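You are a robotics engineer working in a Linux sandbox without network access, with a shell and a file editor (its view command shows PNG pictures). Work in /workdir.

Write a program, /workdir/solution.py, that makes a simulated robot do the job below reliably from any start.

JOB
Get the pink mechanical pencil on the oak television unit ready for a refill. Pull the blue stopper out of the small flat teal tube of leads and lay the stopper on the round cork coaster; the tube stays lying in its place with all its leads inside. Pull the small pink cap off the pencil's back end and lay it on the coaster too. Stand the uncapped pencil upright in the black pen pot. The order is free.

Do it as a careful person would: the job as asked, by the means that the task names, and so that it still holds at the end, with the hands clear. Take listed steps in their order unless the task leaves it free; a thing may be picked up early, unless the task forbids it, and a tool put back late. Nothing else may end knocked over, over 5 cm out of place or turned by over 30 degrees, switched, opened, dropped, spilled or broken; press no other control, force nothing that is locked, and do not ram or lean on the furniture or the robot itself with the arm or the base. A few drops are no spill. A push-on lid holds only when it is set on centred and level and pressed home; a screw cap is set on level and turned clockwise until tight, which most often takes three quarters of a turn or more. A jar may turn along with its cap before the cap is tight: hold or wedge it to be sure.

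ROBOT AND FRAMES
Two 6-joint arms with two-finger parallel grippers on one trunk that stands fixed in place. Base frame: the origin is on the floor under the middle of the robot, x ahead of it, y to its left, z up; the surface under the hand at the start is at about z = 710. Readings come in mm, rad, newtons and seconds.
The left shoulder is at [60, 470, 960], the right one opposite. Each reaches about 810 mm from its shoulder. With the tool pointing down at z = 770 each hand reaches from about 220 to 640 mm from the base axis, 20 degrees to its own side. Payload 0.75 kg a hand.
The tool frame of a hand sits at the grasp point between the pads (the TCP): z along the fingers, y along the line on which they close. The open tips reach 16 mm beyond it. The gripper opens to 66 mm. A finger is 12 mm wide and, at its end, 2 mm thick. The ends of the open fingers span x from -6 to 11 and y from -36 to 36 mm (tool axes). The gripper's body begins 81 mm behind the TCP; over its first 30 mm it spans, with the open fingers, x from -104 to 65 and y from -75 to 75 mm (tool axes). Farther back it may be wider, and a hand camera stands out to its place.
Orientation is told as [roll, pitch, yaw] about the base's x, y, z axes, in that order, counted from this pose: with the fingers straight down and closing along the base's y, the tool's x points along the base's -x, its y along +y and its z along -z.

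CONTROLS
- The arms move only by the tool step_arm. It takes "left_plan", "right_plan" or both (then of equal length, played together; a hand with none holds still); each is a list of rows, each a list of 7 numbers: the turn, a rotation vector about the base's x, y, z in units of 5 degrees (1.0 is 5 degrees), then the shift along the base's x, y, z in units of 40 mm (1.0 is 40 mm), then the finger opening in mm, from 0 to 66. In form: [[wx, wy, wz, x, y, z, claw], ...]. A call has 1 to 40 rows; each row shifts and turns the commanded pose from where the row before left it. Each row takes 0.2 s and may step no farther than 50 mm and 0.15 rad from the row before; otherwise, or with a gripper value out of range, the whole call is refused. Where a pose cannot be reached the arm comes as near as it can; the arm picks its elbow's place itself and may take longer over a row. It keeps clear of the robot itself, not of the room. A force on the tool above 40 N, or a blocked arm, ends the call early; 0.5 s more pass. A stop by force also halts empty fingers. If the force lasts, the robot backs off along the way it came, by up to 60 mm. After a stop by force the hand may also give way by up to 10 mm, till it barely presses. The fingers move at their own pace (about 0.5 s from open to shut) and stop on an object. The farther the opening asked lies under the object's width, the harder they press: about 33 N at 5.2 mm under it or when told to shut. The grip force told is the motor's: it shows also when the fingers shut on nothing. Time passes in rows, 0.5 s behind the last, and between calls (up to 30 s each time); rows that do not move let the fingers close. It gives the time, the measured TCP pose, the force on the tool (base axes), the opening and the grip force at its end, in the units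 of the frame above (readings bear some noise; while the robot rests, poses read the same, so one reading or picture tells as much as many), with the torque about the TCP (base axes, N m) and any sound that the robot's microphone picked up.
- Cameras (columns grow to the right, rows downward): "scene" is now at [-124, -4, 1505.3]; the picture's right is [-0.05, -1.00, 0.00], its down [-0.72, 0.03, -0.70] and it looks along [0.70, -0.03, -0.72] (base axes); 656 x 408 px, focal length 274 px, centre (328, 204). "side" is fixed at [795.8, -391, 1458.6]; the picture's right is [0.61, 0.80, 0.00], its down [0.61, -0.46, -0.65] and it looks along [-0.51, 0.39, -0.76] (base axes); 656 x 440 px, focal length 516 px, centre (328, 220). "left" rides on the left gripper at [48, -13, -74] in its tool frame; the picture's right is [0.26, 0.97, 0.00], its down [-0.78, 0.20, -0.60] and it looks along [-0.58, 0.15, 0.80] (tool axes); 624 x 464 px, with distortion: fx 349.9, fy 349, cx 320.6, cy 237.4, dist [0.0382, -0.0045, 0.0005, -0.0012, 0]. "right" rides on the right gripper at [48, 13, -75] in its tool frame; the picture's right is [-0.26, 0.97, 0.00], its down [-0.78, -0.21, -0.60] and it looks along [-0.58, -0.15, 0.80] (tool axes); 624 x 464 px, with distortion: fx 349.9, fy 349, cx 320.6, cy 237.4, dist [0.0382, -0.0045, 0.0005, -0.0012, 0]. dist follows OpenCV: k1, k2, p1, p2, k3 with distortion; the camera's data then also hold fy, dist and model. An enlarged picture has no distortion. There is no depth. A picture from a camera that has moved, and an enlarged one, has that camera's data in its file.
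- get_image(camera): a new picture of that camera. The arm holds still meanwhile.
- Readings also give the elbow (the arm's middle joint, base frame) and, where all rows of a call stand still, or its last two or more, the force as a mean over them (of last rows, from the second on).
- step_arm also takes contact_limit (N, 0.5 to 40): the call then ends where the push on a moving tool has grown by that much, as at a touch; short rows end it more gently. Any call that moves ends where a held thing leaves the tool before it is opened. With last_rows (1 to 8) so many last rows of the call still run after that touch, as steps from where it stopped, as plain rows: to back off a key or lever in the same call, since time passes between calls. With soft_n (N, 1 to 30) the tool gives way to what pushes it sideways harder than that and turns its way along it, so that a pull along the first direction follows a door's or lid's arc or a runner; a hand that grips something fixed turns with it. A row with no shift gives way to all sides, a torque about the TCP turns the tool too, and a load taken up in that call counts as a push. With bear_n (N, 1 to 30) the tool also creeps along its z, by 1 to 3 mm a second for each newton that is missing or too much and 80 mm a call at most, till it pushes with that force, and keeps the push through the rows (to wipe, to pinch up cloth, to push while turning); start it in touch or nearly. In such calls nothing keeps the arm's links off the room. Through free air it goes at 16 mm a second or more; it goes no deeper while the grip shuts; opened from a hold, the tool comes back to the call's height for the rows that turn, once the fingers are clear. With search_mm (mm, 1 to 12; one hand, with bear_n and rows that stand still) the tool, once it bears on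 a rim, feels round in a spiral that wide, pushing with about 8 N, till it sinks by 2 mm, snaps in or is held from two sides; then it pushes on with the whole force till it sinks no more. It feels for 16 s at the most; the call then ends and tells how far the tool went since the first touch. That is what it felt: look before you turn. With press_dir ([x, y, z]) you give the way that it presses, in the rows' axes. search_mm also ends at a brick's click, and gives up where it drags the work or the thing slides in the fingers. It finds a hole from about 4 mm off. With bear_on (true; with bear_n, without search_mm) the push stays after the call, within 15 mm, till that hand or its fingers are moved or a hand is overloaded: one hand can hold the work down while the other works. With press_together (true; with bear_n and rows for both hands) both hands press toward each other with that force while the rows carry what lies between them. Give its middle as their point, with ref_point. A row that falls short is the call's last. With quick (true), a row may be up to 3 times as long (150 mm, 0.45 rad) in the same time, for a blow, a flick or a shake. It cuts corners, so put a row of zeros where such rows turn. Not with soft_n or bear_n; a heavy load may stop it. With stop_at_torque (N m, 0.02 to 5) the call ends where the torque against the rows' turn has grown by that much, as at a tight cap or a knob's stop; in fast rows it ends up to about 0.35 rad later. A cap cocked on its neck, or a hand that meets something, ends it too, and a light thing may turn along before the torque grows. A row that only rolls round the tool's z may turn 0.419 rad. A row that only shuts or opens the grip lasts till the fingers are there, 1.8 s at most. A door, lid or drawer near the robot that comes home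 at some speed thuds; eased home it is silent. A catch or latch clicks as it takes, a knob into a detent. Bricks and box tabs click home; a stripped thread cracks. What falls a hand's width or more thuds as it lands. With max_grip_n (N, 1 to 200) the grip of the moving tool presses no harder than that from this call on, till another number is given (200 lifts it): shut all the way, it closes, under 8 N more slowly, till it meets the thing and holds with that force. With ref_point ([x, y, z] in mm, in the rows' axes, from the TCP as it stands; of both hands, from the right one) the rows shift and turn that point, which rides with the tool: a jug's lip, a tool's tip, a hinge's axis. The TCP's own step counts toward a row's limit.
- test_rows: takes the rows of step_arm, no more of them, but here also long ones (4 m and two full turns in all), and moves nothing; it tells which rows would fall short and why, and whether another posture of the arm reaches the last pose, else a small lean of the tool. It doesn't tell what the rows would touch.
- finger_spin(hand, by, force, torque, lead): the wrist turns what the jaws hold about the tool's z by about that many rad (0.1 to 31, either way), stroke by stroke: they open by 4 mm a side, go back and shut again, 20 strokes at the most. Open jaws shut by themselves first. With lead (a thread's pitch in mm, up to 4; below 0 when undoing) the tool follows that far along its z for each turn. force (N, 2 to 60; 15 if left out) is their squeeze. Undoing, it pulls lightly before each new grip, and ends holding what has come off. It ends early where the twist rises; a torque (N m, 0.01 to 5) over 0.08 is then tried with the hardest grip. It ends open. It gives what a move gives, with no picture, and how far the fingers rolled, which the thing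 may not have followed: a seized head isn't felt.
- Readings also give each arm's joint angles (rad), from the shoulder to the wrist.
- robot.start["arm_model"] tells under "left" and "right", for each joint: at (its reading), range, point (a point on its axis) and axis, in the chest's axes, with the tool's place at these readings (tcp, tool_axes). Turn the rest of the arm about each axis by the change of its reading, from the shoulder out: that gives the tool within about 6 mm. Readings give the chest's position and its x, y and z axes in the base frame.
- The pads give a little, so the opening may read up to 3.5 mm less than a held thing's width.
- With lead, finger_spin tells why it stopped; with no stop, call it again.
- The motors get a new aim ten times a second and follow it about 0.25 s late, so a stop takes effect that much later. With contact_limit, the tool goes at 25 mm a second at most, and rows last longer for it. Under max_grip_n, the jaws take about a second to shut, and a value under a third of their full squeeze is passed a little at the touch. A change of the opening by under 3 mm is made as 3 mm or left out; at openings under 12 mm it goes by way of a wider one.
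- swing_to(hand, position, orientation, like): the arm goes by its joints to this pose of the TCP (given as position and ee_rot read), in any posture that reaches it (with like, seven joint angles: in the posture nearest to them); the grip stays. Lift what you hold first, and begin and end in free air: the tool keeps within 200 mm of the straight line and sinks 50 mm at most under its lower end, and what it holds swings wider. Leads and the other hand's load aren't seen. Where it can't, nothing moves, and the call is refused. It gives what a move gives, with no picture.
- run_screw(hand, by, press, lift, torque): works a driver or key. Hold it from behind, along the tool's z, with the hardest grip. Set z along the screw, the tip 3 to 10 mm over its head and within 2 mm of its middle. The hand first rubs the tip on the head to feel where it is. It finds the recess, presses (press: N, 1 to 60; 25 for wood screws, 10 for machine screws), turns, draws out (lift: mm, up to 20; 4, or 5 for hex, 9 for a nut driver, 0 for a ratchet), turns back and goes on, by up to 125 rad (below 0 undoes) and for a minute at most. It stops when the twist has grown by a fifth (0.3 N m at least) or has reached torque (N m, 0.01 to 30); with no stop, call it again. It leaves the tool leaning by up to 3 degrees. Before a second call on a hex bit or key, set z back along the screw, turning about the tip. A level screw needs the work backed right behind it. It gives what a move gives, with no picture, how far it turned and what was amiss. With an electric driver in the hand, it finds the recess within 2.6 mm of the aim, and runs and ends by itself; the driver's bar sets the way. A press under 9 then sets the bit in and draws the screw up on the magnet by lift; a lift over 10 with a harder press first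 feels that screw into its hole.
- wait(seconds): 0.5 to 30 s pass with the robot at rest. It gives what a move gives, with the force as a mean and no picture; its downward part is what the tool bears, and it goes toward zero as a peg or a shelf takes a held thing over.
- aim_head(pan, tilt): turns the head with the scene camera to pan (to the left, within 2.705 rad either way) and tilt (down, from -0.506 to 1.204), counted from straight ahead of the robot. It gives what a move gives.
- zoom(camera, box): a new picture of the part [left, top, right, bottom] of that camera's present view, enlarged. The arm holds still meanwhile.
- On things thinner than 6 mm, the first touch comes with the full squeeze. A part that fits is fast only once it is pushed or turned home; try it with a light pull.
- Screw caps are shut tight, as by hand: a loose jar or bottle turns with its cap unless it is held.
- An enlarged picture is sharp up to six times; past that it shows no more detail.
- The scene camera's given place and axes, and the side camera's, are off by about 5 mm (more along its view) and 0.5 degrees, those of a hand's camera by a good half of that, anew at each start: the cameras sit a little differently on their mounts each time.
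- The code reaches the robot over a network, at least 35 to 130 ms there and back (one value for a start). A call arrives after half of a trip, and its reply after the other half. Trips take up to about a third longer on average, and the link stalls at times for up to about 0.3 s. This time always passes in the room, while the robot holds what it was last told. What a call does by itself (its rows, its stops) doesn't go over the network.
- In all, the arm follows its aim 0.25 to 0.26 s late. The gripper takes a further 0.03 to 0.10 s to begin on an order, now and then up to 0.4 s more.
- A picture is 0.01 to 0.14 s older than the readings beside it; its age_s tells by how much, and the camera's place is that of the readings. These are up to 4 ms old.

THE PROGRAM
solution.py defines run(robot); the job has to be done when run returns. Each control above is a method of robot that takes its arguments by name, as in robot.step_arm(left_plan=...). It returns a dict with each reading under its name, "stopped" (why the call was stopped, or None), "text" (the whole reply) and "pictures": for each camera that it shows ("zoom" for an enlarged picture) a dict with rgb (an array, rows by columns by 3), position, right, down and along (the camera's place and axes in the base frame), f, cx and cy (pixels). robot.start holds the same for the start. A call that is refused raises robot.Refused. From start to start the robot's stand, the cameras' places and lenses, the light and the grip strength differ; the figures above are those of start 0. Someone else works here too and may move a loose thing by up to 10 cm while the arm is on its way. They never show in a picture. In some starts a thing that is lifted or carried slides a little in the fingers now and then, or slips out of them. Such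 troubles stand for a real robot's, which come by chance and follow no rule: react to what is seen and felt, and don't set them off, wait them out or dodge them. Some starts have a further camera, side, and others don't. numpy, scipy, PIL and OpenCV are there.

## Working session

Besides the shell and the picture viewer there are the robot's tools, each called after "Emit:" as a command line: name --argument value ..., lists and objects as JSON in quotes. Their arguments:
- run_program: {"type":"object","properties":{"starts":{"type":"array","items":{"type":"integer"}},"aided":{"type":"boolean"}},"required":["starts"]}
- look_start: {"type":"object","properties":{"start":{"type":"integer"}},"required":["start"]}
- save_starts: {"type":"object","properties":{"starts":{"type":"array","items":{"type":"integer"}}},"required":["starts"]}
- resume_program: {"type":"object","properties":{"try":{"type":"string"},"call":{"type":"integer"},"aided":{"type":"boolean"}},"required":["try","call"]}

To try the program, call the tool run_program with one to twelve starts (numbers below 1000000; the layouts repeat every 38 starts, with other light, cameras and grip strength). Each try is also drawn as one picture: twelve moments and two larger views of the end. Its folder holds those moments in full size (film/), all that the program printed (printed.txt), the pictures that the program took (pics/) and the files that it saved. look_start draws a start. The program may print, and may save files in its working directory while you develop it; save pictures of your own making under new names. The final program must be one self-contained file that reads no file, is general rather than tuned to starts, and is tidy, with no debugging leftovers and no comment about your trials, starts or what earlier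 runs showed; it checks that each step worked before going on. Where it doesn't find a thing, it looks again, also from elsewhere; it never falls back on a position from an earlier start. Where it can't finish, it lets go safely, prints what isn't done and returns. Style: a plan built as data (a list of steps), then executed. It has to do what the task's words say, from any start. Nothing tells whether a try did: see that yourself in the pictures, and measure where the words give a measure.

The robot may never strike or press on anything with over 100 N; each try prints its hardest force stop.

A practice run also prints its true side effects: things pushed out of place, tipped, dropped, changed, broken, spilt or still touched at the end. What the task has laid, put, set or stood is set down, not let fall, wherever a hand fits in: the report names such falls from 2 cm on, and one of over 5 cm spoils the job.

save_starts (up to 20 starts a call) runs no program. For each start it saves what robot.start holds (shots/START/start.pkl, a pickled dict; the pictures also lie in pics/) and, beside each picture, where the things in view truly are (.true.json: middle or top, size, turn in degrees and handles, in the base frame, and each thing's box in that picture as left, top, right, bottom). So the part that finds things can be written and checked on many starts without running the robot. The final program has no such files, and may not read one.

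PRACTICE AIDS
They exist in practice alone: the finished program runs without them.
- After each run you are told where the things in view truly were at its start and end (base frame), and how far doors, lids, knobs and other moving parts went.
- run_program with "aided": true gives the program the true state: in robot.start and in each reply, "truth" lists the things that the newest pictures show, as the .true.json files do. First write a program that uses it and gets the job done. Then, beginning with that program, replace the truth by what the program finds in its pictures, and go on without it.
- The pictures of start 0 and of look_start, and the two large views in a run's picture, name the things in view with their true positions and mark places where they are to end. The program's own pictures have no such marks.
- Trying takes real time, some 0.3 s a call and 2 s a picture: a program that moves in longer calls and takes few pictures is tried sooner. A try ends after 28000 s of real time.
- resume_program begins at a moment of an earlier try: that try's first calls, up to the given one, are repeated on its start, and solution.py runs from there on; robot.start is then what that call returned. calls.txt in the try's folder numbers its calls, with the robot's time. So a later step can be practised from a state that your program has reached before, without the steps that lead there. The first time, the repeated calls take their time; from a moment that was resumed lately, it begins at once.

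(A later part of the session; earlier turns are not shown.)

```bash
cd /workdir && sed -n 1,420p solution.py
```

```text
"""Get a mechanical pencil ready for a refill, with two soft arms that read their own pose only roughly.

The head camera maps the table top. Each hand finds its true pose by matching the wood grain in its own
camera against that map, and lines up on a thing by fitting the thing's outline just before it grips.
Lengths are in mm and angles in rad. Poses are 4 x 4 matrices in the frame of the map.
"""
from collections import Counter
from contextlib import suppress
from dataclasses import dataclass
from itertools import product

import cv2
import numpy as np
from scipy.spatial.transform import Rotation

TOP = 710.0
DEG = np.pi / 180


class Trouble(Exception):
    """A step did not work out; it may be tried again after a fresh look."""


class Stopped(Trouble):
    """The robot cut a move short."""


# ---------------------------------------------------------------- poses

def shift(x=0.0, y=0.0, z=0.0):
    pose = np.eye(4)
    pose[:3, 3] = x, y, z
    return pose


def about_y(angle):
    c, s = np.cos(angle), np.sin(angle)
    return np.array([[c, 0, s, 0], [0, 1, 0, 0], [-s, 0, c, 0], [0, 0, 0, 1]])


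def about_z(angle):
    c, s = np.cos(angle), np.sin(angle)
    return np.array([[c, -s, 0, 0], [s, c, 0, 0], [0, 0, 1, 0], [0, 0, 0, 1]])


def lying(x, y, heading=0.0, z=TOP):
    return shift(x, y, z) @ about_z(heading)


def heading_of(pose):
    return np.arctan2(pose[1, 0], pose[0, 0])


def on_top(pose):
    """The nearest pose that lies flat on the top."""
    return lying(pose[0, 3], pose[1, 3], heading_of(pose))


def wrap(angle):
    return (angle + np.pi) % (2 * np.pi) - np.pi


def apply(pose, points):
    return np.asarray(points) @ pose[:3, :3].T + pose[:3, 3]


def nudged(pose, twist):
    """The pose shifted by twist[:3] and turned about its own origin by twist[3:], in base axes."""
    moved = pose.copy()
    moved[:3, :3] = Rotation.from_rotvec(twist[3:]).as_matrix() @ pose[:3, :3]
    moved[:3, 3] += twist[:3]
    return moved


def twist_between(start, end):
    return np.r_[end[:3, 3] - start[:3, 3], Rotation.from_matrix(end[:3, :3] @ start[:3, :3].T).as_rotvec()]


def distance(a, b):
    """Between the origins of two poses, seen from above."""
    return np.linalg.norm(a[:2, 3] - b[:2, 3])


norm, inverse = np.linalg.norm, np.linalg.inv


# ---------------------------------------------------------------- the things

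def block(back, front, width, low, high):
    return np.array(list(product((back, front), (-width / 2, width / 2), (low, high))))


def rod(back, front, diameter, height):
    turn = np.arange(12) * np.pi / 6
    return np.array([(x, diameter / 2 * np.cos(a), height + diameter / 2 * np.sin(a))
                     for x in (back, front) for a in turn])


def row(back, front, radius):
    return tuple((x, 0, radius) for x in np.linspace(back + radius, front - radius, int((front - back) / 12) + 1))


@dataclass(frozen=True, eq=False)
class Thing:
    """Its origin is on the surface under its middle; x runs along it, toward the end that bears a cap."""
    name: str
    height: float
    footprint: tuple            # discs as (x, y, radius)
    parts: tuple = ()           # convex pieces as (colour, corners); the first one's colour is searched for
    carry_at: tuple = (0.0,)    # where along x it may be picked up
    sides: int = 2              # from how many sides
    hold_at: float = 0.0        # where along x it is held against the pull on its cap
    pull_at: float = 0.0        # where along x its cap is gripped, clear of the seam
    seat: float = 0.0           # where along x the middle of its cap sits


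TUBE = Thing("lead tube", 6.0, row(-32, 43, 6), carry_at=(-12, 0, 12), hold_at=-24, pull_at=39, seat=37.8, parts=(
    ("teal", block(-15, -4.5, 9.5, 5.9, 6)), ("teal", block(-28.5, -15, 7, 2, 5)),
    ("white", block(-4.5, 23.5, 9.5, 5.9, 6)), ("teal", block(23.5, 32, 7, 2, 5))))
STOPPER = Thing("stopper", 6.0, ((0, 0, 7),), sides=4, parts=(("blue", block(-5.4, 5.4, 11.4, 0.2, 5.8)),))
PENCIL = Thing("pencil", 11.0, row(-64, 76, 5.5), carry_at=(-25, -5, 12), hold_at=-28, pull_at=70.5, seat=69.5, parts=(
    ("pink", rod(-16.5, 49, 9.3, 5.3)), ("red", rod(-44.5, -16.5, 10.7, 5.4)), ("red", rod(49, 58.5, 9.8, 5.2))))
CAP = Thing("pencil cap", 8.0, row(-7, 7, 4), parts=(("pink", rod(-7, 6, 7.4, 4.6)),))
COASTER = Thing("coaster", 6.0, ((0, 0, 50),))
POT = Thing("pen pot", 98.0, tuple((38 * np.cos(a), 38 * np.sin(a), 3) for a in np.arange(20) * np.pi / 10))
THINGS = TUBE, STOPPER, PENCIL, CAP, COASTER, POT
CAP_OF = {TUBE: STOPPER, PENCIL: CAP}

# The pencil against the pot: on the middle of its floor, and near its wall, where the rim keeps it from falling across.
UPRIGHT = shift(z=66.5) @ about_y(-np.pi / 2) @ shift(z=-5.3)
PROPPED = shift(-18) @ about_y(-5 * DEG) @ UPRIGHT


def seated(body):
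    """The parts of the body's cap, where they are while it is on."""
    return tuple((colour, corners + (body.seat, 0, 0)) for colour, corners in CAP_OF[body].parts)


# ---------------------------------------------------------------- seeing

MAP_X, MAP_Y = (260, 880), (-400, 400)      # the mapped part of the top, at 1 mm a cell


def blur(image, sigma):
    return cv2.GaussianBlur(image, (0, 0), sigma)


def ramp(value, low, high):
    return np.clip((value - low) / (high - low), 0, 1)


def shrunk(mask, size):
    return cv2.erode(mask.astype(np.uint8), np.ones((size, size), np.uint8)) > 0


def cells(xs, ys, z=TOP):
    return np.stack(np.broadcast_arrays(np.asarray(xs, float)[:, None], np.asarray(ys, float)[None], z), -1)


MAP_CELLS = cells(np.arange(*MAP_X), np.arange(*MAP_Y))


def woody(rgb):
    r, g, b = np.moveaxis(rgb.astype(np.float32), -1, 0)
    return (r > 1.08 * g) & (g > 1.3 * b) & (r > 45)


def red_gain(rgb):
    """The factor on red that brings oak, with or without glare on it, to a tint of zero."""
    r, g, b = rgb[woody(rgb)].astype(np.float32).T
    return float(np.median((1.76 * g - 0.76 * b) / r))


def colour_layers(rgb, gain):
    """For each colour, +1 where a pixel shows it, -1 where it doesn't, and 0 where the black robot hides it."""
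    r, g, b = np.moveaxis(blur(rgb.astype(np.float32), 0.7), -1, 0)
    oak = woody(rgb)
    r, level = r * gain, np.median(g[oak]) if oak.any() else 90.0
    r, g, b = r / level, g / level, b / level
    tint = (r - 1.76 * g + 0.76 * b) / (g + 0.12)
    pale = b / (g + 0.05)
    blue = ramp((b - np.maximum(r, g)) / (g + 0.3), 0.1, 0.3)
    warm = ramp(r - b, -0.05, 0.05) * ramp(r, 0.45, 0.6)
    red = ramp(tint, 0.6, 0.9) * warm
    pink = ramp(tint, 0.11, 0.2) * warm * ramp(pale, 0.6, 0.72) * (1 - red)
    teal = ramp(-tint, 0.1, 0.2) * ramp(g, 0.3, 0.42) * (1 - blue)
    plain = np.clip(1 - blue - red - pink - teal, 0, 1)
    white = plain * ramp(pale, 0.68, 0.8) * ramp(g, 0.85, 1.1)
    seen = np.maximum(ramp(r, 0.55, 0.75), 1 - plain)
    speckle = blur(np.abs(g - blur(g, 2.5)), 5) / blur(g, 5)
    cork = (ramp(blur(pale, 2), 0.44, 0.52) * ramp(blur(tint, 2), -0.02, 0.04) * ramp(speckle, 0.02, 0.035)
            * ramp(-blur(pale, 2), -0.85, -0.78) * seen)
    layers = {"blue": 2 * blue - seen, "red": 2 * red - seen, "pink": 2 * pink + red - seen,
              "teal": 2 * teal + 0.7 * white - seen, "white": 2 * white + 0.3 * teal - seen, "cork": 2 * cork - seen,
              "black": 1 - 2 * seen, "plain": plain * seen, "oak": plain * seen * (1 - white) * (1 - cork),
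              "light": np.log(r + 0.1)}
    return {name: layer.astype(np.float32) for name, layer in layers.items()}


def camera_pose(picture):
    pose = shift(*picture["position"])
    pose[:3, :3] = Rotation.from_matrix(np.column_stack([picture[k] for k in ("right", "down", "along")])).as_matrix()
    return pose


class View:
    """A picture, its colours and the pose of its camera."""

    def __init__(self, picture, gain):
        self.picture, self.pose, self.layers = picture, camera_pose(picture), colour_layers(picture["rgb"], gain)

    def project(self, points):
        """Columns and rows of points; those beside or behind the camera land far outside the picture."""
        p = self.picture
        x, y, z = np.moveaxis(apply(inverse(self.pose), points), -1, 0)
        x, y = (np.clip(v / np.maximum(z, 1.0), -2, 2) for v in (x, y))
        if p.get("dist") is not None:
            k1, k2, p1, p2, _ = p["dist"]
            rr = x * x + y * y
            stretch = 1 + k1 * rr + k2 * rr * rr
            x, y = (x * stretch + 2 * p1 * x * y + p2 * (rr + 2 * x * x),
                    y * stretch + 2 * p2 * x * y + p1 * (rr + 2 * y * y))
        return ((p["cx"] - 0.5 + p["f"] * x).astype(np.float32),
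                (p["cy"] - 0.5 + p.get("fy", p["f"]) * y).astype(np.float32))

    def sample(self, points, *names):
        """The layers at a grid of points, and last a mask of the points that the picture shows."""
        u, v = self.project(points)
        rows, columns = self.picture["rgb"].shape[:2]
        shown = (u > 1) & (u < columns - 2) & (v > 1) & (v < rows - 2)
        return [cv2.remap(self.layers[name], u, v, cv2.INTER_LINEAR) * shown for name in names] + [shown]

    def match(self, parts, poses):
        """For each pose, the colour evidence within the parts' outlines, as a share of their area.

        The evidence is summed along each outline by Green's theorem, from running sums of the picture's rows.
        """
        total, area = np.zeros(len(poses)), 1e-6
        usual = poses[len(poses) // 2]
        for colour, corners in parts:
            key = "sum of " + colour
            if key not in self.layers:
                layer = self.layers[colour].copy()
                layer[[0, -1]] = 0
                self.layers[key] = np.cumsum(layer, axis=1) - layer / 2
            flat = np.column_stack(self.project(apply(usual, corners)))
            ring = corners[cv2.convexHull(flat, returnPoints=False)[:, 0]]
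            area += cv2.contourArea(cv2.convexHull(flat))
            outline = np.vstack([np.linspace(a, b, int(norm(b - a) / 1.2) + 1, endpoint=False)
                                 for a, b in zip(ring, np.roll(ring, -1, axis=0))])
            u, v = self.project(outline @ poses[:, :3, :3].transpose(0, 2, 1) + poses[:, None, :3, 3])
            edge, middle = (cv2.remap(self.layers[key], columns, v, cv2.INTER_LINEAR, borderMode=cv2.BORDER_REPLICATE)
                            for columns in (u, np.zeros_like(u) + u.mean(axis=1, keepdims=True)))
            total += ((edge - middle) * (np.roll(v, -1, axis=1) - np.roll(v, 1, axis=1))).sum(axis=1) / 2
        return total / area

    def share_shown(self, parts, pose):
        """How much of the parts' outlines lies within the picture."""
        rows, columns = self.picture["rgb"].shape[:2]
        frame = np.float32([(0, 0), (columns, 0), (columns, rows), (0, rows)])
        outlines = [cv2.convexHull(np.column_stack(self.project(apply(pose, corners)))) for _, corners in parts]
        inside = sum(cv2.intersectConvexConvex(outline, frame)[0] for outline in outlines)
        return inside / (sum(map(cv2.contourArea, outlines)) + 1e-6)

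    def fit(self, parts, place, spans):
        """The pose place(a, b, c) that matches best, with a, b and c searched within their spans; and its match."""
        grid = np.array(list(product(np.linspace(-1, 1, 7), repeat=3)))
        best, spans = np.zeros(3), np.array(spans, float)
        for _ in range(5):
            tried = best + grid * spans
            matches = self.match(parts, np.array([place(*values) for values in tried]))
            pick = np.argmax(matches - 1e-4 * norm(grid, axis=1))
            best, spans = tried[pick], spans * 0.42
        return place(*best), matches[pick]

    def locate(self, parts, guess, span=8.0, turn=12 * DEG):
        """Fits a lying thing near a guess."""
        return self.fit(parts, lambda x, y, a: guess @ shift(x, y) @ about_z(a), (span, span, turn))

    def take_out(self, corners, *colours):
        """Rubs these colours out within the outline of some corners; gives how many square mm showed them."""
        outline = cv2.convexHull(np.column_stack(self.project(corners))).astype(np.int32)
        inside = cv2.fillConvexPoly(np.zeros(self.picture["rgb"].shape[:2], np.uint8), outline, 1) > 0
        pixels = sum((self.layers[colour][inside] > 0.3).sum() for colour in colours)
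        for colour in colours:
            self.layers[colour][inside] = -1
            self.layers.pop("sum of " + colour, None)
        return pixels * (norm(corners.mean(axis=0) - self.pose[:3, 3]) / self.picture["f"]) ** 2

    def blobs(self, colour, z):
        """The largest patches of a colour that have the plain top round them, as poses that point along them."""
        layer, plain, shown = self.sample(MAP_CELLS + (0, 0, z - TOP), colour, "plain")
        mask = (layer > 0.3).astype(np.uint8)
        count, labels = cv2.connectedComponents(cv2.morphologyEx(mask, cv2.MORPH_CLOSE, np.ones((5, 5), np.uint8)))
        sizes = np.bincount(labels[mask > 0], minlength=count)
        found = []
        for label in np.argsort(-sizes)[:min((sizes >= 20).sum(), 15)]:
            around = shown & shrunk(labels != label, 7) & ~shrunk(labels != label, 25)
            if plain[around].sum() > 0.55 * around.sum():
                points = MAP_CELLS[labels == label][:, :2]
                long_way = np.linalg.eigh(np.cov(points.T))[1][:, 1]
                found.append(lying(*points.mean(axis=0), np.arctan2(long_way[1], long_way[0])))
        return found[:5]

    def search(self, parts, turn=20 * DEG):
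        """Fits of a lying thing, anywhere in the picture, as (pose, match)."""
        colour, corners = parts[0]
        x, _, z = corners.mean(axis=0)
        return [self.locate(parts, blob @ about_z(way) @ shift(-x), turn=turn)
                for blob in self.blobs(colour, TOP + z) for way in (0, np.pi)]


def grain(light, mask, sigma):
    """The brightness pattern of about this size, from the masked cells alone."""
    weight = mask.astype(np.float32)
    fine, coarse = (blur(light * weight, s) / (blur(weight, s) + 1e-4) for s in (sigma, 4 * sigma))
    return fine - coarse


class TableMap:
    """The top seen from above, put together from the head camera's views."""

    def __init__(self, views):
        self.views = views
        self.light, self.oak, self.cork, self.black, self.shown = self.merged(TOP, "light", "oak", "cork", "black")

    def merged(self, z, *names):
        samples = [view.sample(MAP_CELLS + (0, 0, z - TOP), *names) for view in self.views]
        weights = [cv2.distanceTransform(sample[-1].astype(np.uint8), cv2.DIST_L2, 3) for sample in samples]
        total = sum(weights)
        return [sum(sample[i] * weight for sample, weight in zip(samples, weights)) / np.maximum(total, 1e-3)
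                for i in range(len(names))] + [total > 0]

    @staticmethod
    def ringed(layer, inner, outer):
        """At each cell, the layer's mean over a ring around it."""
        radius = np.hypot(*np.mgrid[-outer:outer + 1, -outer:outer + 1])
        ring = ((radius >= inner) & (radius <= outer)).astype(np.float32)
        return cv2.filter2D(layer, -1, ring / ring.sum(), borderType=cv2.BORDER_CONSTANT)

    @staticmethod
    def peak(score):
        cell = np.unravel_index(np.argmax(score), score.shape)
        return lying(*MAP_CELLS[cell][:2]), score[cell]

    def find_coaster(self):
        cork, _ = self.merged(TOP + 5, "cork")
        return self.peak((self.ringed(cork, 0, 49) - self.ringed(cork, 53, 62)) / 2)

    def find_pot(self):
        """A black floor under a black rim that stands out from what lies on both sides of it."""
        light, _ = self.merged(TOP + POT.height - 2, "light")
        rim = np.minimum(self.ringed(light, 30, 34), self.ringed(light, 43, 46)) - self.ringed(light, 37, 40)
        return self.peak(np.clip(self.ringed(self.black, 0, 38), 0, 1) * rim)

    def align(self, view, tip, sigmas):
        """Moves a hand's view until its grain matches the map's.

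        Gives the fingertip pose that goes with it, the match, and the covariance of that pose.
        """
        mount = inverse(tip) @ view.pose
        eye = view.pose[:3, 3]
        near = norm(MAP_CELLS[::4, ::4] - eye, axis=2) < min(3.0 * (eye[2] - TOP), 420)
        rows, columns = np.nonzero(view.sample(MAP_CELLS[::4, ::4])[0] & near)
        if len(rows) < 150:
            return tip, 0.0, None
        window = np.s_[4 * rows.min():4 * rows.max(), 4 * columns.min():4 * columns.max()]
        near = norm(MAP_CELLS[window] - eye, axis=2) < min(3.0 * (eye[2] - TOP), 420)
        for sigma in sigmas:
            step = 2 if sigma > 2 else 1
            points, mapped, usable, bare = (a[window][::step, ::step] for a in (
                MAP_CELLS, self.light, self.shown & (self.black < 0), self.oak > 0.6))
            for _ in range(5):
                light, oak, black, shown = view.sample(points, "light", "oak", "black")
                mask = shown & usable & near[::step, ::step] & (black < 0)
                mask = shrunk(mask if sigma > 3 else mask & bare & (oak > 0.6), 5)
                inner = shrunk(mask, 3)
                if inner.sum() * step ** 2 < 1500:
                    return tip, 0.0, None
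                here, there = grain(light, mask, sigma / step), grain(mapped, mask, sigma / step)
                here *= there[inner].std() / here[inner].std()
                gx, gy = (slope[inner] for slope in np.gradient((here + there) / 2, step))
                ray = points[inner] - view.pose[:3, 3]
                slope = np.column_stack([gx, gy, -(gx * ray[:, 0] + gy * ray[:, 1]) / ray[:, 2]])
                jacobian = np.hstack([slope, np.cross(points[inner] - tip[:3, 3], slope)])
                error = (here - there)[inner]
                weight = 1 / (1 + (error / (2 * error.std())) ** 2)
                normal = jacobian.T @ (jacobian * weight[:, None])
                damping = np.diag([1, 1, 1, 1e4, 1e4, 1e4]) * np.trace(normal[:3, :3]) * (1e-3 if sigma > 3 else 1e-5)
                tip = nudged(tip, np.linalg.solve(normal + damping, jacobian.T @ (error * weight)))
                view.pose = tip @ mount
        return tip, np.corrcoef(here[inner], there[inner])[0, 1], 150 * error.var() * inverse(normal + damping)


def fingertip_mount(views, mount, opening):
    """The camera's pose against the fingertips, corrected by where the fingers' corners show in these views."""
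    xs, ys = np.arange(-12, 20, 0.1), np.arange(-9, 9, 0.1)
    corners, aims = [], []
    for side in (-1, 1):
        points = cells(xs, side * (opening / 2 + ys), 0.0)
        lights = []
        for view in views:
            view.pose = mount
            lights.append(np.exp(view.sample(points, "light")[0]))
        light = np.max(lights, axis=0)
        finger = light < (np.percentile(light, 5) + np.median(light[:, :20])) / 2
        _, labels, stats, _ = cv2.connectedComponentsWithStats(finger.astype(np.uint8))
        finger = labels == 1 + np.argmax(stats[1:, cv2.CC_STAT_AREA])
        top = np.nonzero(finger.sum(axis=1) > 8)[0].max()
        inner = np.median(np.argmax(finger[max(top - 70, 0):max(top - 20, 1)], axis=1))
        corners.append((xs[top], side * (opening / 2 + ys[int(inner)]), 0.0))
        aims.append((4.8, side * opening / 2, 0.0))
    corners, aims, eye = np.array(corners), np.array(aims), mount[:3, 3]
    scale = opening / norm(corners[1] - corners[0])
    return shift(*(aims.mean(axis=0) - scale * (corners.mean(axis=0) - eye) - eye)) @ mount


# ---------------------------------------------------------------- the arms

FINGERTIPS = shift(3.3, 0, 16)      # midway between the fingers' ends, in the tool frame
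```

```bash
cd /workdir && sed -n 420,800p solution.py
```

```text
FINGERTIPS = shift(3.3, 0, 16)      # midway between the fingers' ends, in the tool frame
WIDE, AJAR, SHUT = 66.0, 30.0, 0.0

# Joints: shoulder swing, upper arm from upright, elbow from straight, forearm roll, wrist bend, wrist roll.
LOWEST = np.array([-3.0, -1.5, 0.68, -2.6, 0.2, -2.85])
HIGHEST = np.array([3.0, 1.39, 2.8, 2.6, 2.1, 2.85])
STRAIGHTEST = 0.67      # with a straighter elbow, the joints' friction alone reads as a force that stops the arm
PLAY = np.array([2, 23, 7, 3, 4, 3]) / 1000     # how far friction holds each joint short of its aim

# Errors of the readings: the joints' zeros, then shift and turn of the base, then those of the hand.
FIRST_DOUBT = np.repeat([0.05, 0.05, 10, 0.006, 2.5, 0.006], 3)
BACKLASH = np.repeat([0.003, 0.012, 0, 0, 0, 0], 3)


@dataclass
class Load:
    thing: Thing
    held: np.ndarray        # the fingertips' pose against the thing
    taken_at: np.ndarray    # their pose when they took it


class Arm:
    """One arm. It learns how far its joints sag under its aim, and how far its readings are off."""

    def __init__(self, robot, side, readings):
        self.robot, self.side, self.readings = robot, side, readings
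        model = readings["arm_model"][side]
        shoulder, elbow, wrist, tool = np.array([*model["point"][1:6:2], model["tcp"]]) + readings["chest position"]
        self.shoulder, self.links = shoulder, (norm(elbow - shoulder), norm(wrist - elbow), norm(tool - wrist))
        self.aim, self.claw = self.read_tool(), WIDE
        self.sag, self.play, self.way = np.zeros(6), PLAY, np.zeros(6)
        self.errors, self.doubt, self.last_seen = np.zeros(18), np.diag(FIRST_DOUBT ** 2), self.joints
        self.mount = inverse(self.tips) @ camera_pose(readings["pictures"][side])
        self.gain, self.other, self.load = 1.0, None, None

    def read_tool(self):
        tool = shift(*self.readings[self.side + "_position"])
        tool[:3, :3] = Rotation.from_euler("xyz", self.readings[self.side + "_ee_rot"]).as_matrix() * (-1, 1, -1)
        return tool

    @property
    def joints(self):
        return self.joints_of(self.read_tool()[None])[0]

    @property
    def aimed_joints(self):
        return self.joints_of(self.aim[None])[0]

    @property
    def tips(self):
        return self.tips_at(self.joints)

    @property
    def opening(self):
        return self.readings[self.side + "_opening"]

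    def tool_at(self, q):
        upper, fore, hand = self.links
        return (shift(*self.shoulder) @ about_z(q[0]) @ about_y(q[1]) @ shift(z=upper) @ about_y(q[2]) @ shift(z=fore)
                @ about_z(q[3]) @ about_y(q[4]) @ about_z(q[5]) @ shift(z=hand))

    def joints_of(self, tools, straightest=0.0):
        upper, fore, hand = self.links
        wrist = tools[:, :3, 3] - hand * tools[:, :3, 2] - self.shoulder
        span, swing = norm(wrist, axis=1), np.arctan2(wrist[:, 1], wrist[:, 0])
        bend = np.arccos(np.clip((span ** 2 - upper ** 2 - fore ** 2) / (2 * upper * fore), -1, np.cos(straightest)))
        slope = np.arccos(wrist[:, 2] / span) - np.arctan2(fore * np.sin(bend), upper + fore * np.cos(bend))
        turn = Rotation.from_euler("ZY", np.column_stack([swing, slope + bend])).as_matrix().transpose(0, 2, 1)
        turn = turn @ tools[:, :3, :3]
        return np.column_stack([swing, slope, bend, np.arctan2(turn[:, 1, 2], turn[:, 0, 2]),
                                np.arccos(np.clip(turn[:, 2, 2], -1, 1)), np.arctan2(turn[:, 2, 1], -turn[:, 2, 0])])

    def tips_at(self, q, change=0.0):
        """Where the fingertips truly are when the joints read q."""
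        zeros, base, hand = np.split(self.errors + change, 3)
        return nudged(np.eye(4), base) @ self.tool_at(q + zeros) @ nudged(FINGERTIPS, hand)

    def joints_to(self, tips):
        """What the joints read when the fingertips truly are at these poses, or as near as they may reach."""
        zeros, base, hand = np.split(self.errors, 3)
        tools = inverse(nudged(np.eye(4), base)) @ np.reshape(tips, (-1, 4, 4)) @ inverse(nudged(FINGERTIPS, hand))
        return self.joints_of(tools, STRAIGHTEST + zeros[2]) - zeros

    def learn(self, seen, covariance):
        """A Kalman step on the readings' errors, from a sighting of the fingertips' pose."""
        q, before = self.joints, self.errors
        doubt = self.doubt + np.diag(BACKLASH ** 2) * min(0.1 + norm(q - self.last_seen), 1.0)
        noise = covariance + np.diag(np.repeat([0.3, 0.002], 3) ** 2)
        for _ in range(3):
            tips = self.tips_at(q)
            slope = np.column_stack([twist_between(tips, self.tips_at(q, 1e-4 * way)) for way in np.eye(18)]) / 1e-4
            gain = doubt @ slope.T @ inverse(slope @ doubt @ slope.T + noise)
            self.errors = before + gain @ (twist_between(tips, seen) + slope @ (self.errors - before))
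        self.doubt, self.last_seen = doubt - gain @ slope @ doubt, q

    def view(self):
        view = View(self.robot.get_image(camera=self.side)["pictures"][self.side], self.gain)
        view.pose = self.tips @ self.mount
        return view

    def route(self, start, end, pace):
        """Joint steps of about pace mm along the straight line, or joint by joint where the wrist can't follow that."""
        first, last = self.joints_to([start, end])
        twist = twist_between(start, end)
        count = int(max(norm(twist[:3]), 250 * norm(twist[3:]), 200 * np.abs(last - first).max()) / pace) + 1
        shares = np.linspace(0, 1, count + 1)[:, None]
        path = self.joints_to([nudged(start, step) for step in shares * twist])
        if np.abs(np.diff(path, axis=0)).max() > 0.3 or path[:, 4].min() < 0.15 or np.abs(path).max() > 2.95:
            path = first + shares * (last - first)
        return np.clip(path[1:], LOWEST - 0.08, HIGHEST + 0.02)

    def stiff_wristed(self, step):
        """The joints at which the shoulder and the elbow alone have shifted the fingertips by this step."""
        q, goal = self.joints, self.tips[:3, 3] + step
        for _ in range(4):
            here = self.tips_at(q)[:3, 3]
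            slope = np.column_stack([self.tips_at(q + 1e-3 * way)[:3, 3] - here for way in np.eye(6)[:3]]) / 1e-3
            q[:3] += np.linalg.solve(slope, goal - here)
        return q

    def send(self, aims, claws=None, quick=False):
        """Runs one row, or more where the step is long, for each of these joint aims."""
        rows = []
        for q, claw in zip(aims, claws or [self.claw] * len(aims)):
            twist = twist_between(self.aim, self.tool_at(q))
            count = int(max(norm(twist[:3]) / 48, norm(twist[3:]) / 0.14) / (3 if quick else 1)) + 1
            rows += [[*(twist[3:] / (5 * DEG) / count).tolist(), *(twist[:3] / 40 / count).tolist(), claw]] * count
            self.aim, self.claw = self.tool_at(q), claw
        for first in range(0, len(rows), 40):
            self.readings.update(self.robot.step_arm(**{self.side + "_plan": rows[first:first + 40]}, quick=quick))
            if self.readings["stopped"]:
                self.aim, self.other.aim = self.read_tool(), self.other.read_tool()
                raise Stopped(self.readings["stopped"])

    def tug(self, q):
        """One quick move to these joints. It may well end in a stop; what has come of it shows in the readings."""
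        with suppress(Stopped):
            self.send([self.aimed_joints + q - self.joints], quick=True)

    def follow(self, path, free=True):
        """Leads each joint by its play, then eases off so that it doesn't creep on.

        In free air, what a joint falls short is put down to its sag, or to its play if it has just turned back.
        """
        start, way, aims = self.joints, np.zeros(6), []
        for before, q in zip([start, *path], path):
            way = np.where(np.abs(q - before) > 0.001, np.sign(q - before), way)
            aims.append(q - self.sag + self.play * way)
        self.send(aims + [aims[-1]] * 2 + [path[-1] - self.sag])
        if free:
            miss, move = self.joints - path[-1], np.abs(path[-1] - start)
            turned_back = (way * self.way < 0) & (move > 0.004) & (move.max() < 0.08)
            play = np.clip(self.play - 0.35 * miss * way * turned_back, 0.75 * PLAY, 1.5 * PLAY)
            self.sag, self.play = self.sag + miss + (play - self.play) * way, play
        self.way = np.where(way == 0, self.way, way)

    def glide(self, end, pace=10.0, steps=3):
        """Moves the fingertips to a pose, in stretches of so many steps; slower if friction stops a far reach."""
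        for slower in (1, 2, 4):
            path = self.route(self.tips, end, pace / slower)
            try:
                for stretch in np.array_split(path, -(-len(path) // steps)):
                    self.follow(stretch)
                return
            except Stopped as stop:
                if "force" not in str(stop) or self.joints[2] > 1.0 or slower == 4:
                    raise

    def settle(self, end, within, tries=4):
        """Moves to a pose and makes up for what it fell short."""
        for _ in range(tries):
            self.glide(end)
            miss = twist_between(self.tips, end)
            if norm(miss[:3]) < within and norm(miss[3:]) < within * DEG:
                return

    def come_down(self, end):
        """Down to a pose at a surface. If the surface stops the hand a little early, that is no sag."""
        self.glide(shift(z=8) @ end)
        sag, play = self.sag, self.play
        self.settle(end, 1.4, 3)
        if self.tips[2, 3] > end[2, 3] + 0.7:
            self.sag, self.play = sag, play

    def feel_down(self, depth):
        """Lowers the hand in small steps till it lags, as at a touch, and takes the pressure off again."""
        start = self.tips
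        for lower in range(3, depth + 1, 3):
            self.follow(self.joints_to(shift(z=-lower) @ start), free=False)
            if self.tips[2, 3] > start[2, 3] - lower + 3.5:
                break
        self.follow([self.joints], free=False)

    def set_claw(self, *claws):
        self.send([self.aimed_joints] * len(claws), claws)

    def shut(self):
        """A thing that turns square between the fingers may be reported as lost; the opening tells whether it is."""
        try:
            self.set_claw(18.0, 14.0, 10.0, SHUT, SHUT)
        except Stopped:
            self.set_claw(SHUT, SHUT)

    @property
    def is_holding(self):
        return self.claw == SHUT and 2.5 < self.opening < 17

    def along_reach(self, poses):
        """The share of a pull along each pose's x that runs toward or away from the shoulder."""
        reach = poses[..., :2, 3] - self.shoulder[:2]
        return np.abs((reach * poses[..., :2, 0]).sum(axis=-1)) / norm(reach, axis=-1)


# ---------------------------------------------------------------- choosing poses

DOWN = np.diag([1.0, -1.0, -1.0, 1.0])
LEANS = np.array([-50, -43, -35, -25, -12, 0, 12, 21, 28, 34, 40]) * DEG
SKEWS = np.array([0, -12, 12, -24, 24]) * DEG
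ALL_ROUND = np.arange(24) * 15 * DEG
MIDDLE = lying(400, 0)      # both hands reach this spot with ease

# The hand as balls (x, y, z, radius) in the fingertips' frame: fingers, rail, camera, bracket and wrist.
FINGERS = np.array([(0, side * y, z, radius) for side in (-1, 1)
                    for y, z, radius in ((14, -6, 6), (18, -22, 10), (22, -45, 16), (26, -75, 24))], float)
PALM = np.array([(x, y, -115, 26) for x in (-17, 17) for y in (-57, -19, 19, 57)]
                + [(52, -15, -100, 16), (52, 15, -100, 16), (-86, 0, -115, 30), (-55, 0, -125, 26),
                   (0, 0, -165, 42), (0, 0, -216, 42)], float)
HAND = np.vstack([FINGERS, PALM])

# What stands in the way is told as upright posts (x, y, top, radius).
PLATFORM = np.array([[-9800, 0, 862, 10000]], float)     # the slab that bears the arms
TABLE = np.array([[0, 0, TOP + 6, 10000]], float)


def posts_of(thing, pose):
    discs = np.array(thing.footprint, float)
    return np.column_stack([apply(pose, discs * (1, 1, 0) + (0, 0, thing.height)), discs[:, 2]])


def balls_of(thing, pose=np.eye(4)):
    discs = np.array(thing.footprint, float)
    return np.column_stack([apply(pose, discs * (1, 1, 0) + (0, 0, thing.height / 2)), discs[:, 2]])


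def placed(balls, poses):
    return balls[:, :3] @ poses[:, :3, :3].transpose(0, 2, 1) + poses[:, None, :3, 3]


def squeeze(room):
    """The cost of having only this share of the room that is wanted."""
    return np.where(room > 0.15, 8 * np.clip(1 - room, 0, 1) ** 2, np.inf)


def crowding(balls, poses, posts):
    """For each pose of the balls, the cost of their nearness to the posts. Tall posts are given more room."""
    centres, room = placed(balls, poses), np.ones(len(poses))
    for x, y, top, radius in posts:
        beside = np.maximum(np.hypot(centres[..., 0] - x, centres[..., 1] - y) - radius, 0)
        gap = np.hypot(beside, np.maximum(centres[..., 2] - top, 0)) - balls[:, 3]
        room = np.minimum(room, gap.min(axis=1) / min(top - TOP + 6, 28))
    return squeeze(room)


def strain(joints):
    """For each posture, the cost of its nearness to the joints' limits."""
    room = np.minimum(joints - LOWEST, HIGHEST - joints) / (0.2, 0.15, 0.32, 0.5, 0.35, 0.3)
    return np.where(room.min(axis=1) > 0, 3 * (np.clip(1 - room, 0, 1) ** 2).sum(axis=1), np.inf)


def grip_pose(along, facing, lean):
    """The fingertips against a lying thing, just over the surface. The camera faces a way and is raised by lean."""
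    return shift(along, 0, 0.5 + 5 * abs(np.sin(lean))) @ about_z(facing) @ about_y(-lean) @ DOWN


def grips_at(alongs, sides=2, skews=(0.0,)):
    return np.array([grip_pose(along, skew + 2 * np.pi * side / sides, lean)
                     for skew in skews for along in alongs for side in range(sides) for lean in LEANS])


def backed_off(tips, length):
    """Straight up from a grip, or back along the fingers where the camera would lose sight of the thing."""
    return shift(z=length) @ tips if tips[2, 0] > 0 else tips @ shift(z=-length)


def mismatch(thing, grips, holds):
    """The cost of taking a thing with each grip and setting it down as if held in each of these ways.

    A grip that is askew turns the thing square to the fingers as they shut. A cap may be set down on its edge.
    """
    skew = np.arccos(np.clip(grips[:, :3, 1] @ holds[:, :3, 1].T, -1, 1))
    tilt = np.abs(np.arcsin(grips[:, None, 2, 0]) - np.arcsin(holds[:, 2, 0]))
    same_place = grips[:, None, 0, 3] == holds[:, 0, 3]
    allowed = same_place & (skew < 25 * DEG) & (tilt < (1 if thing in CAP_OF else 45) * DEG)
    return np.where(allowed, 6 * skew + 2 * (tilt / (35 * DEG)) ** 2, np.inf)


def turning(joints, later):
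    return 0.15 * ((later - joints) ** 2).sum(axis=-1)


def poor_sight(grips):
    """The cost of a low camera, which sees the top at a flat angle."""
    return np.interp(np.arcsin(grips[:, 2, 0]) / DEG, (-50, -35, -25, -12, 0, 20), (10, 5, 1.6, 0.4, 0.1, 0))


def spots_round(pose, reach, spacing, turns):
    """Lying poses on a grid round this one, at each of these turns from it."""
    steps = np.arange(-reach, reach + 1, spacing)
    return np.array([shift(x, y) @ pose @ about_z(turn) for x in steps for y in steps for turn in turns
                     if np.hypot(x, y) <= reach])


def offsets(spots, pose):
    """How far each spot is shifted and how far it is turned from a pose."""
    turned = wrap(np.arctan2(spots[:, 1, 0], spots[:, 0, 0]) - heading_of(pose))
    return norm(spots[:, :2, 3] - pose[:2, 3], axis=1), np.abs(turned)


# ---------------------------------------------------------------- the job

SURVEYED = ((400, 160), (400, -160), (640, 160), (640, -160))   # the middles of the head camera's enlarged pictures
LOOKOUTS = ((380, 110, 0), (470, 300, -20), (470, 130, -35))    # x, y and degrees, mirrored for the right hand
LIFT = 12.0                                                     # things are carried this low where the way is clear
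TUG = np.array([120.0, 0, 24])                                  # the longest tug on a cap, in its body's frame


class Job:
    def __init__(self, robot):
        self.robot = robot
        readings = dict(robot.start)
        self.arms = self.left, self.right = Arm(robot, "left", readings), Arm(robot, "right", readings)
        self.left.other, self.right.other = self.right, self.left
        self.scene = View(robot.start["pictures"]["scene"], 1.0)
        self.gain, self.map = None, None
        self.poses, self.capped, self.pulled_at = {}, {}, set()
        self.tube_home = None       # where the tube belongs, as long as it may be out of its place
        self.potted = False

    # ------------------------------------------------------------ looking

    def zoom(self, x, y, z=TOP, width=135):
        """The head camera's enlarged picture round a point."""
        rows, columns = self.scene.picture["rgb"].shape[:2]
        height = width * rows // columns
        u, v = self.scene.project((x, y, z))
        left, top = int(np.clip(u - width / 2, 0, columns - width)), int(np.clip(v - height / 2, 0, rows - height))
        return self.robot.zoom(camera="scene", box=[left, top, left + width, top + height])["pictures"]["zoom"]

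    def map_top(self):
        pictures = [self.zoom(x, y) for x, y in SURVEYED]
        self.gain = red_gain(np.vstack([picture["rgb"] for picture in pictures]))
        self.map = TableMap([View(picture, self.gain) for picture in pictures])

    def survey(self):
        """Finds all things anew: with the head camera, and what that doesn't show with the hands' cameras."""
        self.map_top()
        before, self.poses, self.capped = self.poses, {}, {}
        self.find_things(self.map, before)
        for arm in self.arms:
            for lookout in LOOKOUTS:
                if len(self.poses) < len(THINGS):
                    view = self.look_from(arm, *lookout)
                    self.place_view(arm, view, arm.tips, (8, 5, 2.5, 1.5))
                    self.find_things(TableMap([view]), before)
            self.park(arm)
        if self.tube_home is not None and not self.capped.get(TUBE, True) and self.is_in_place(TUBE):
            self.tube_home = None

    def find_things(self, top, before):
        """Adds the things that are still missing and that these views show."""
        for thing, find in ((COASTER, top.find_coaster), (POT, top.find_pot)):
            pose, score = find()
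            if score > 0.3:
                self.poses.setdefault(thing, pose)
        if self.potted and POT in self.poses:
            self.find_potted(top.views)
        for body, cap in CAP_OF.items():
            if body not in self.poses:
                self.find_body(top.views, body, before.get(body))
            if body in self.poses and cap not in self.poses:
                self.find_loose_cap(top.views, body)
```

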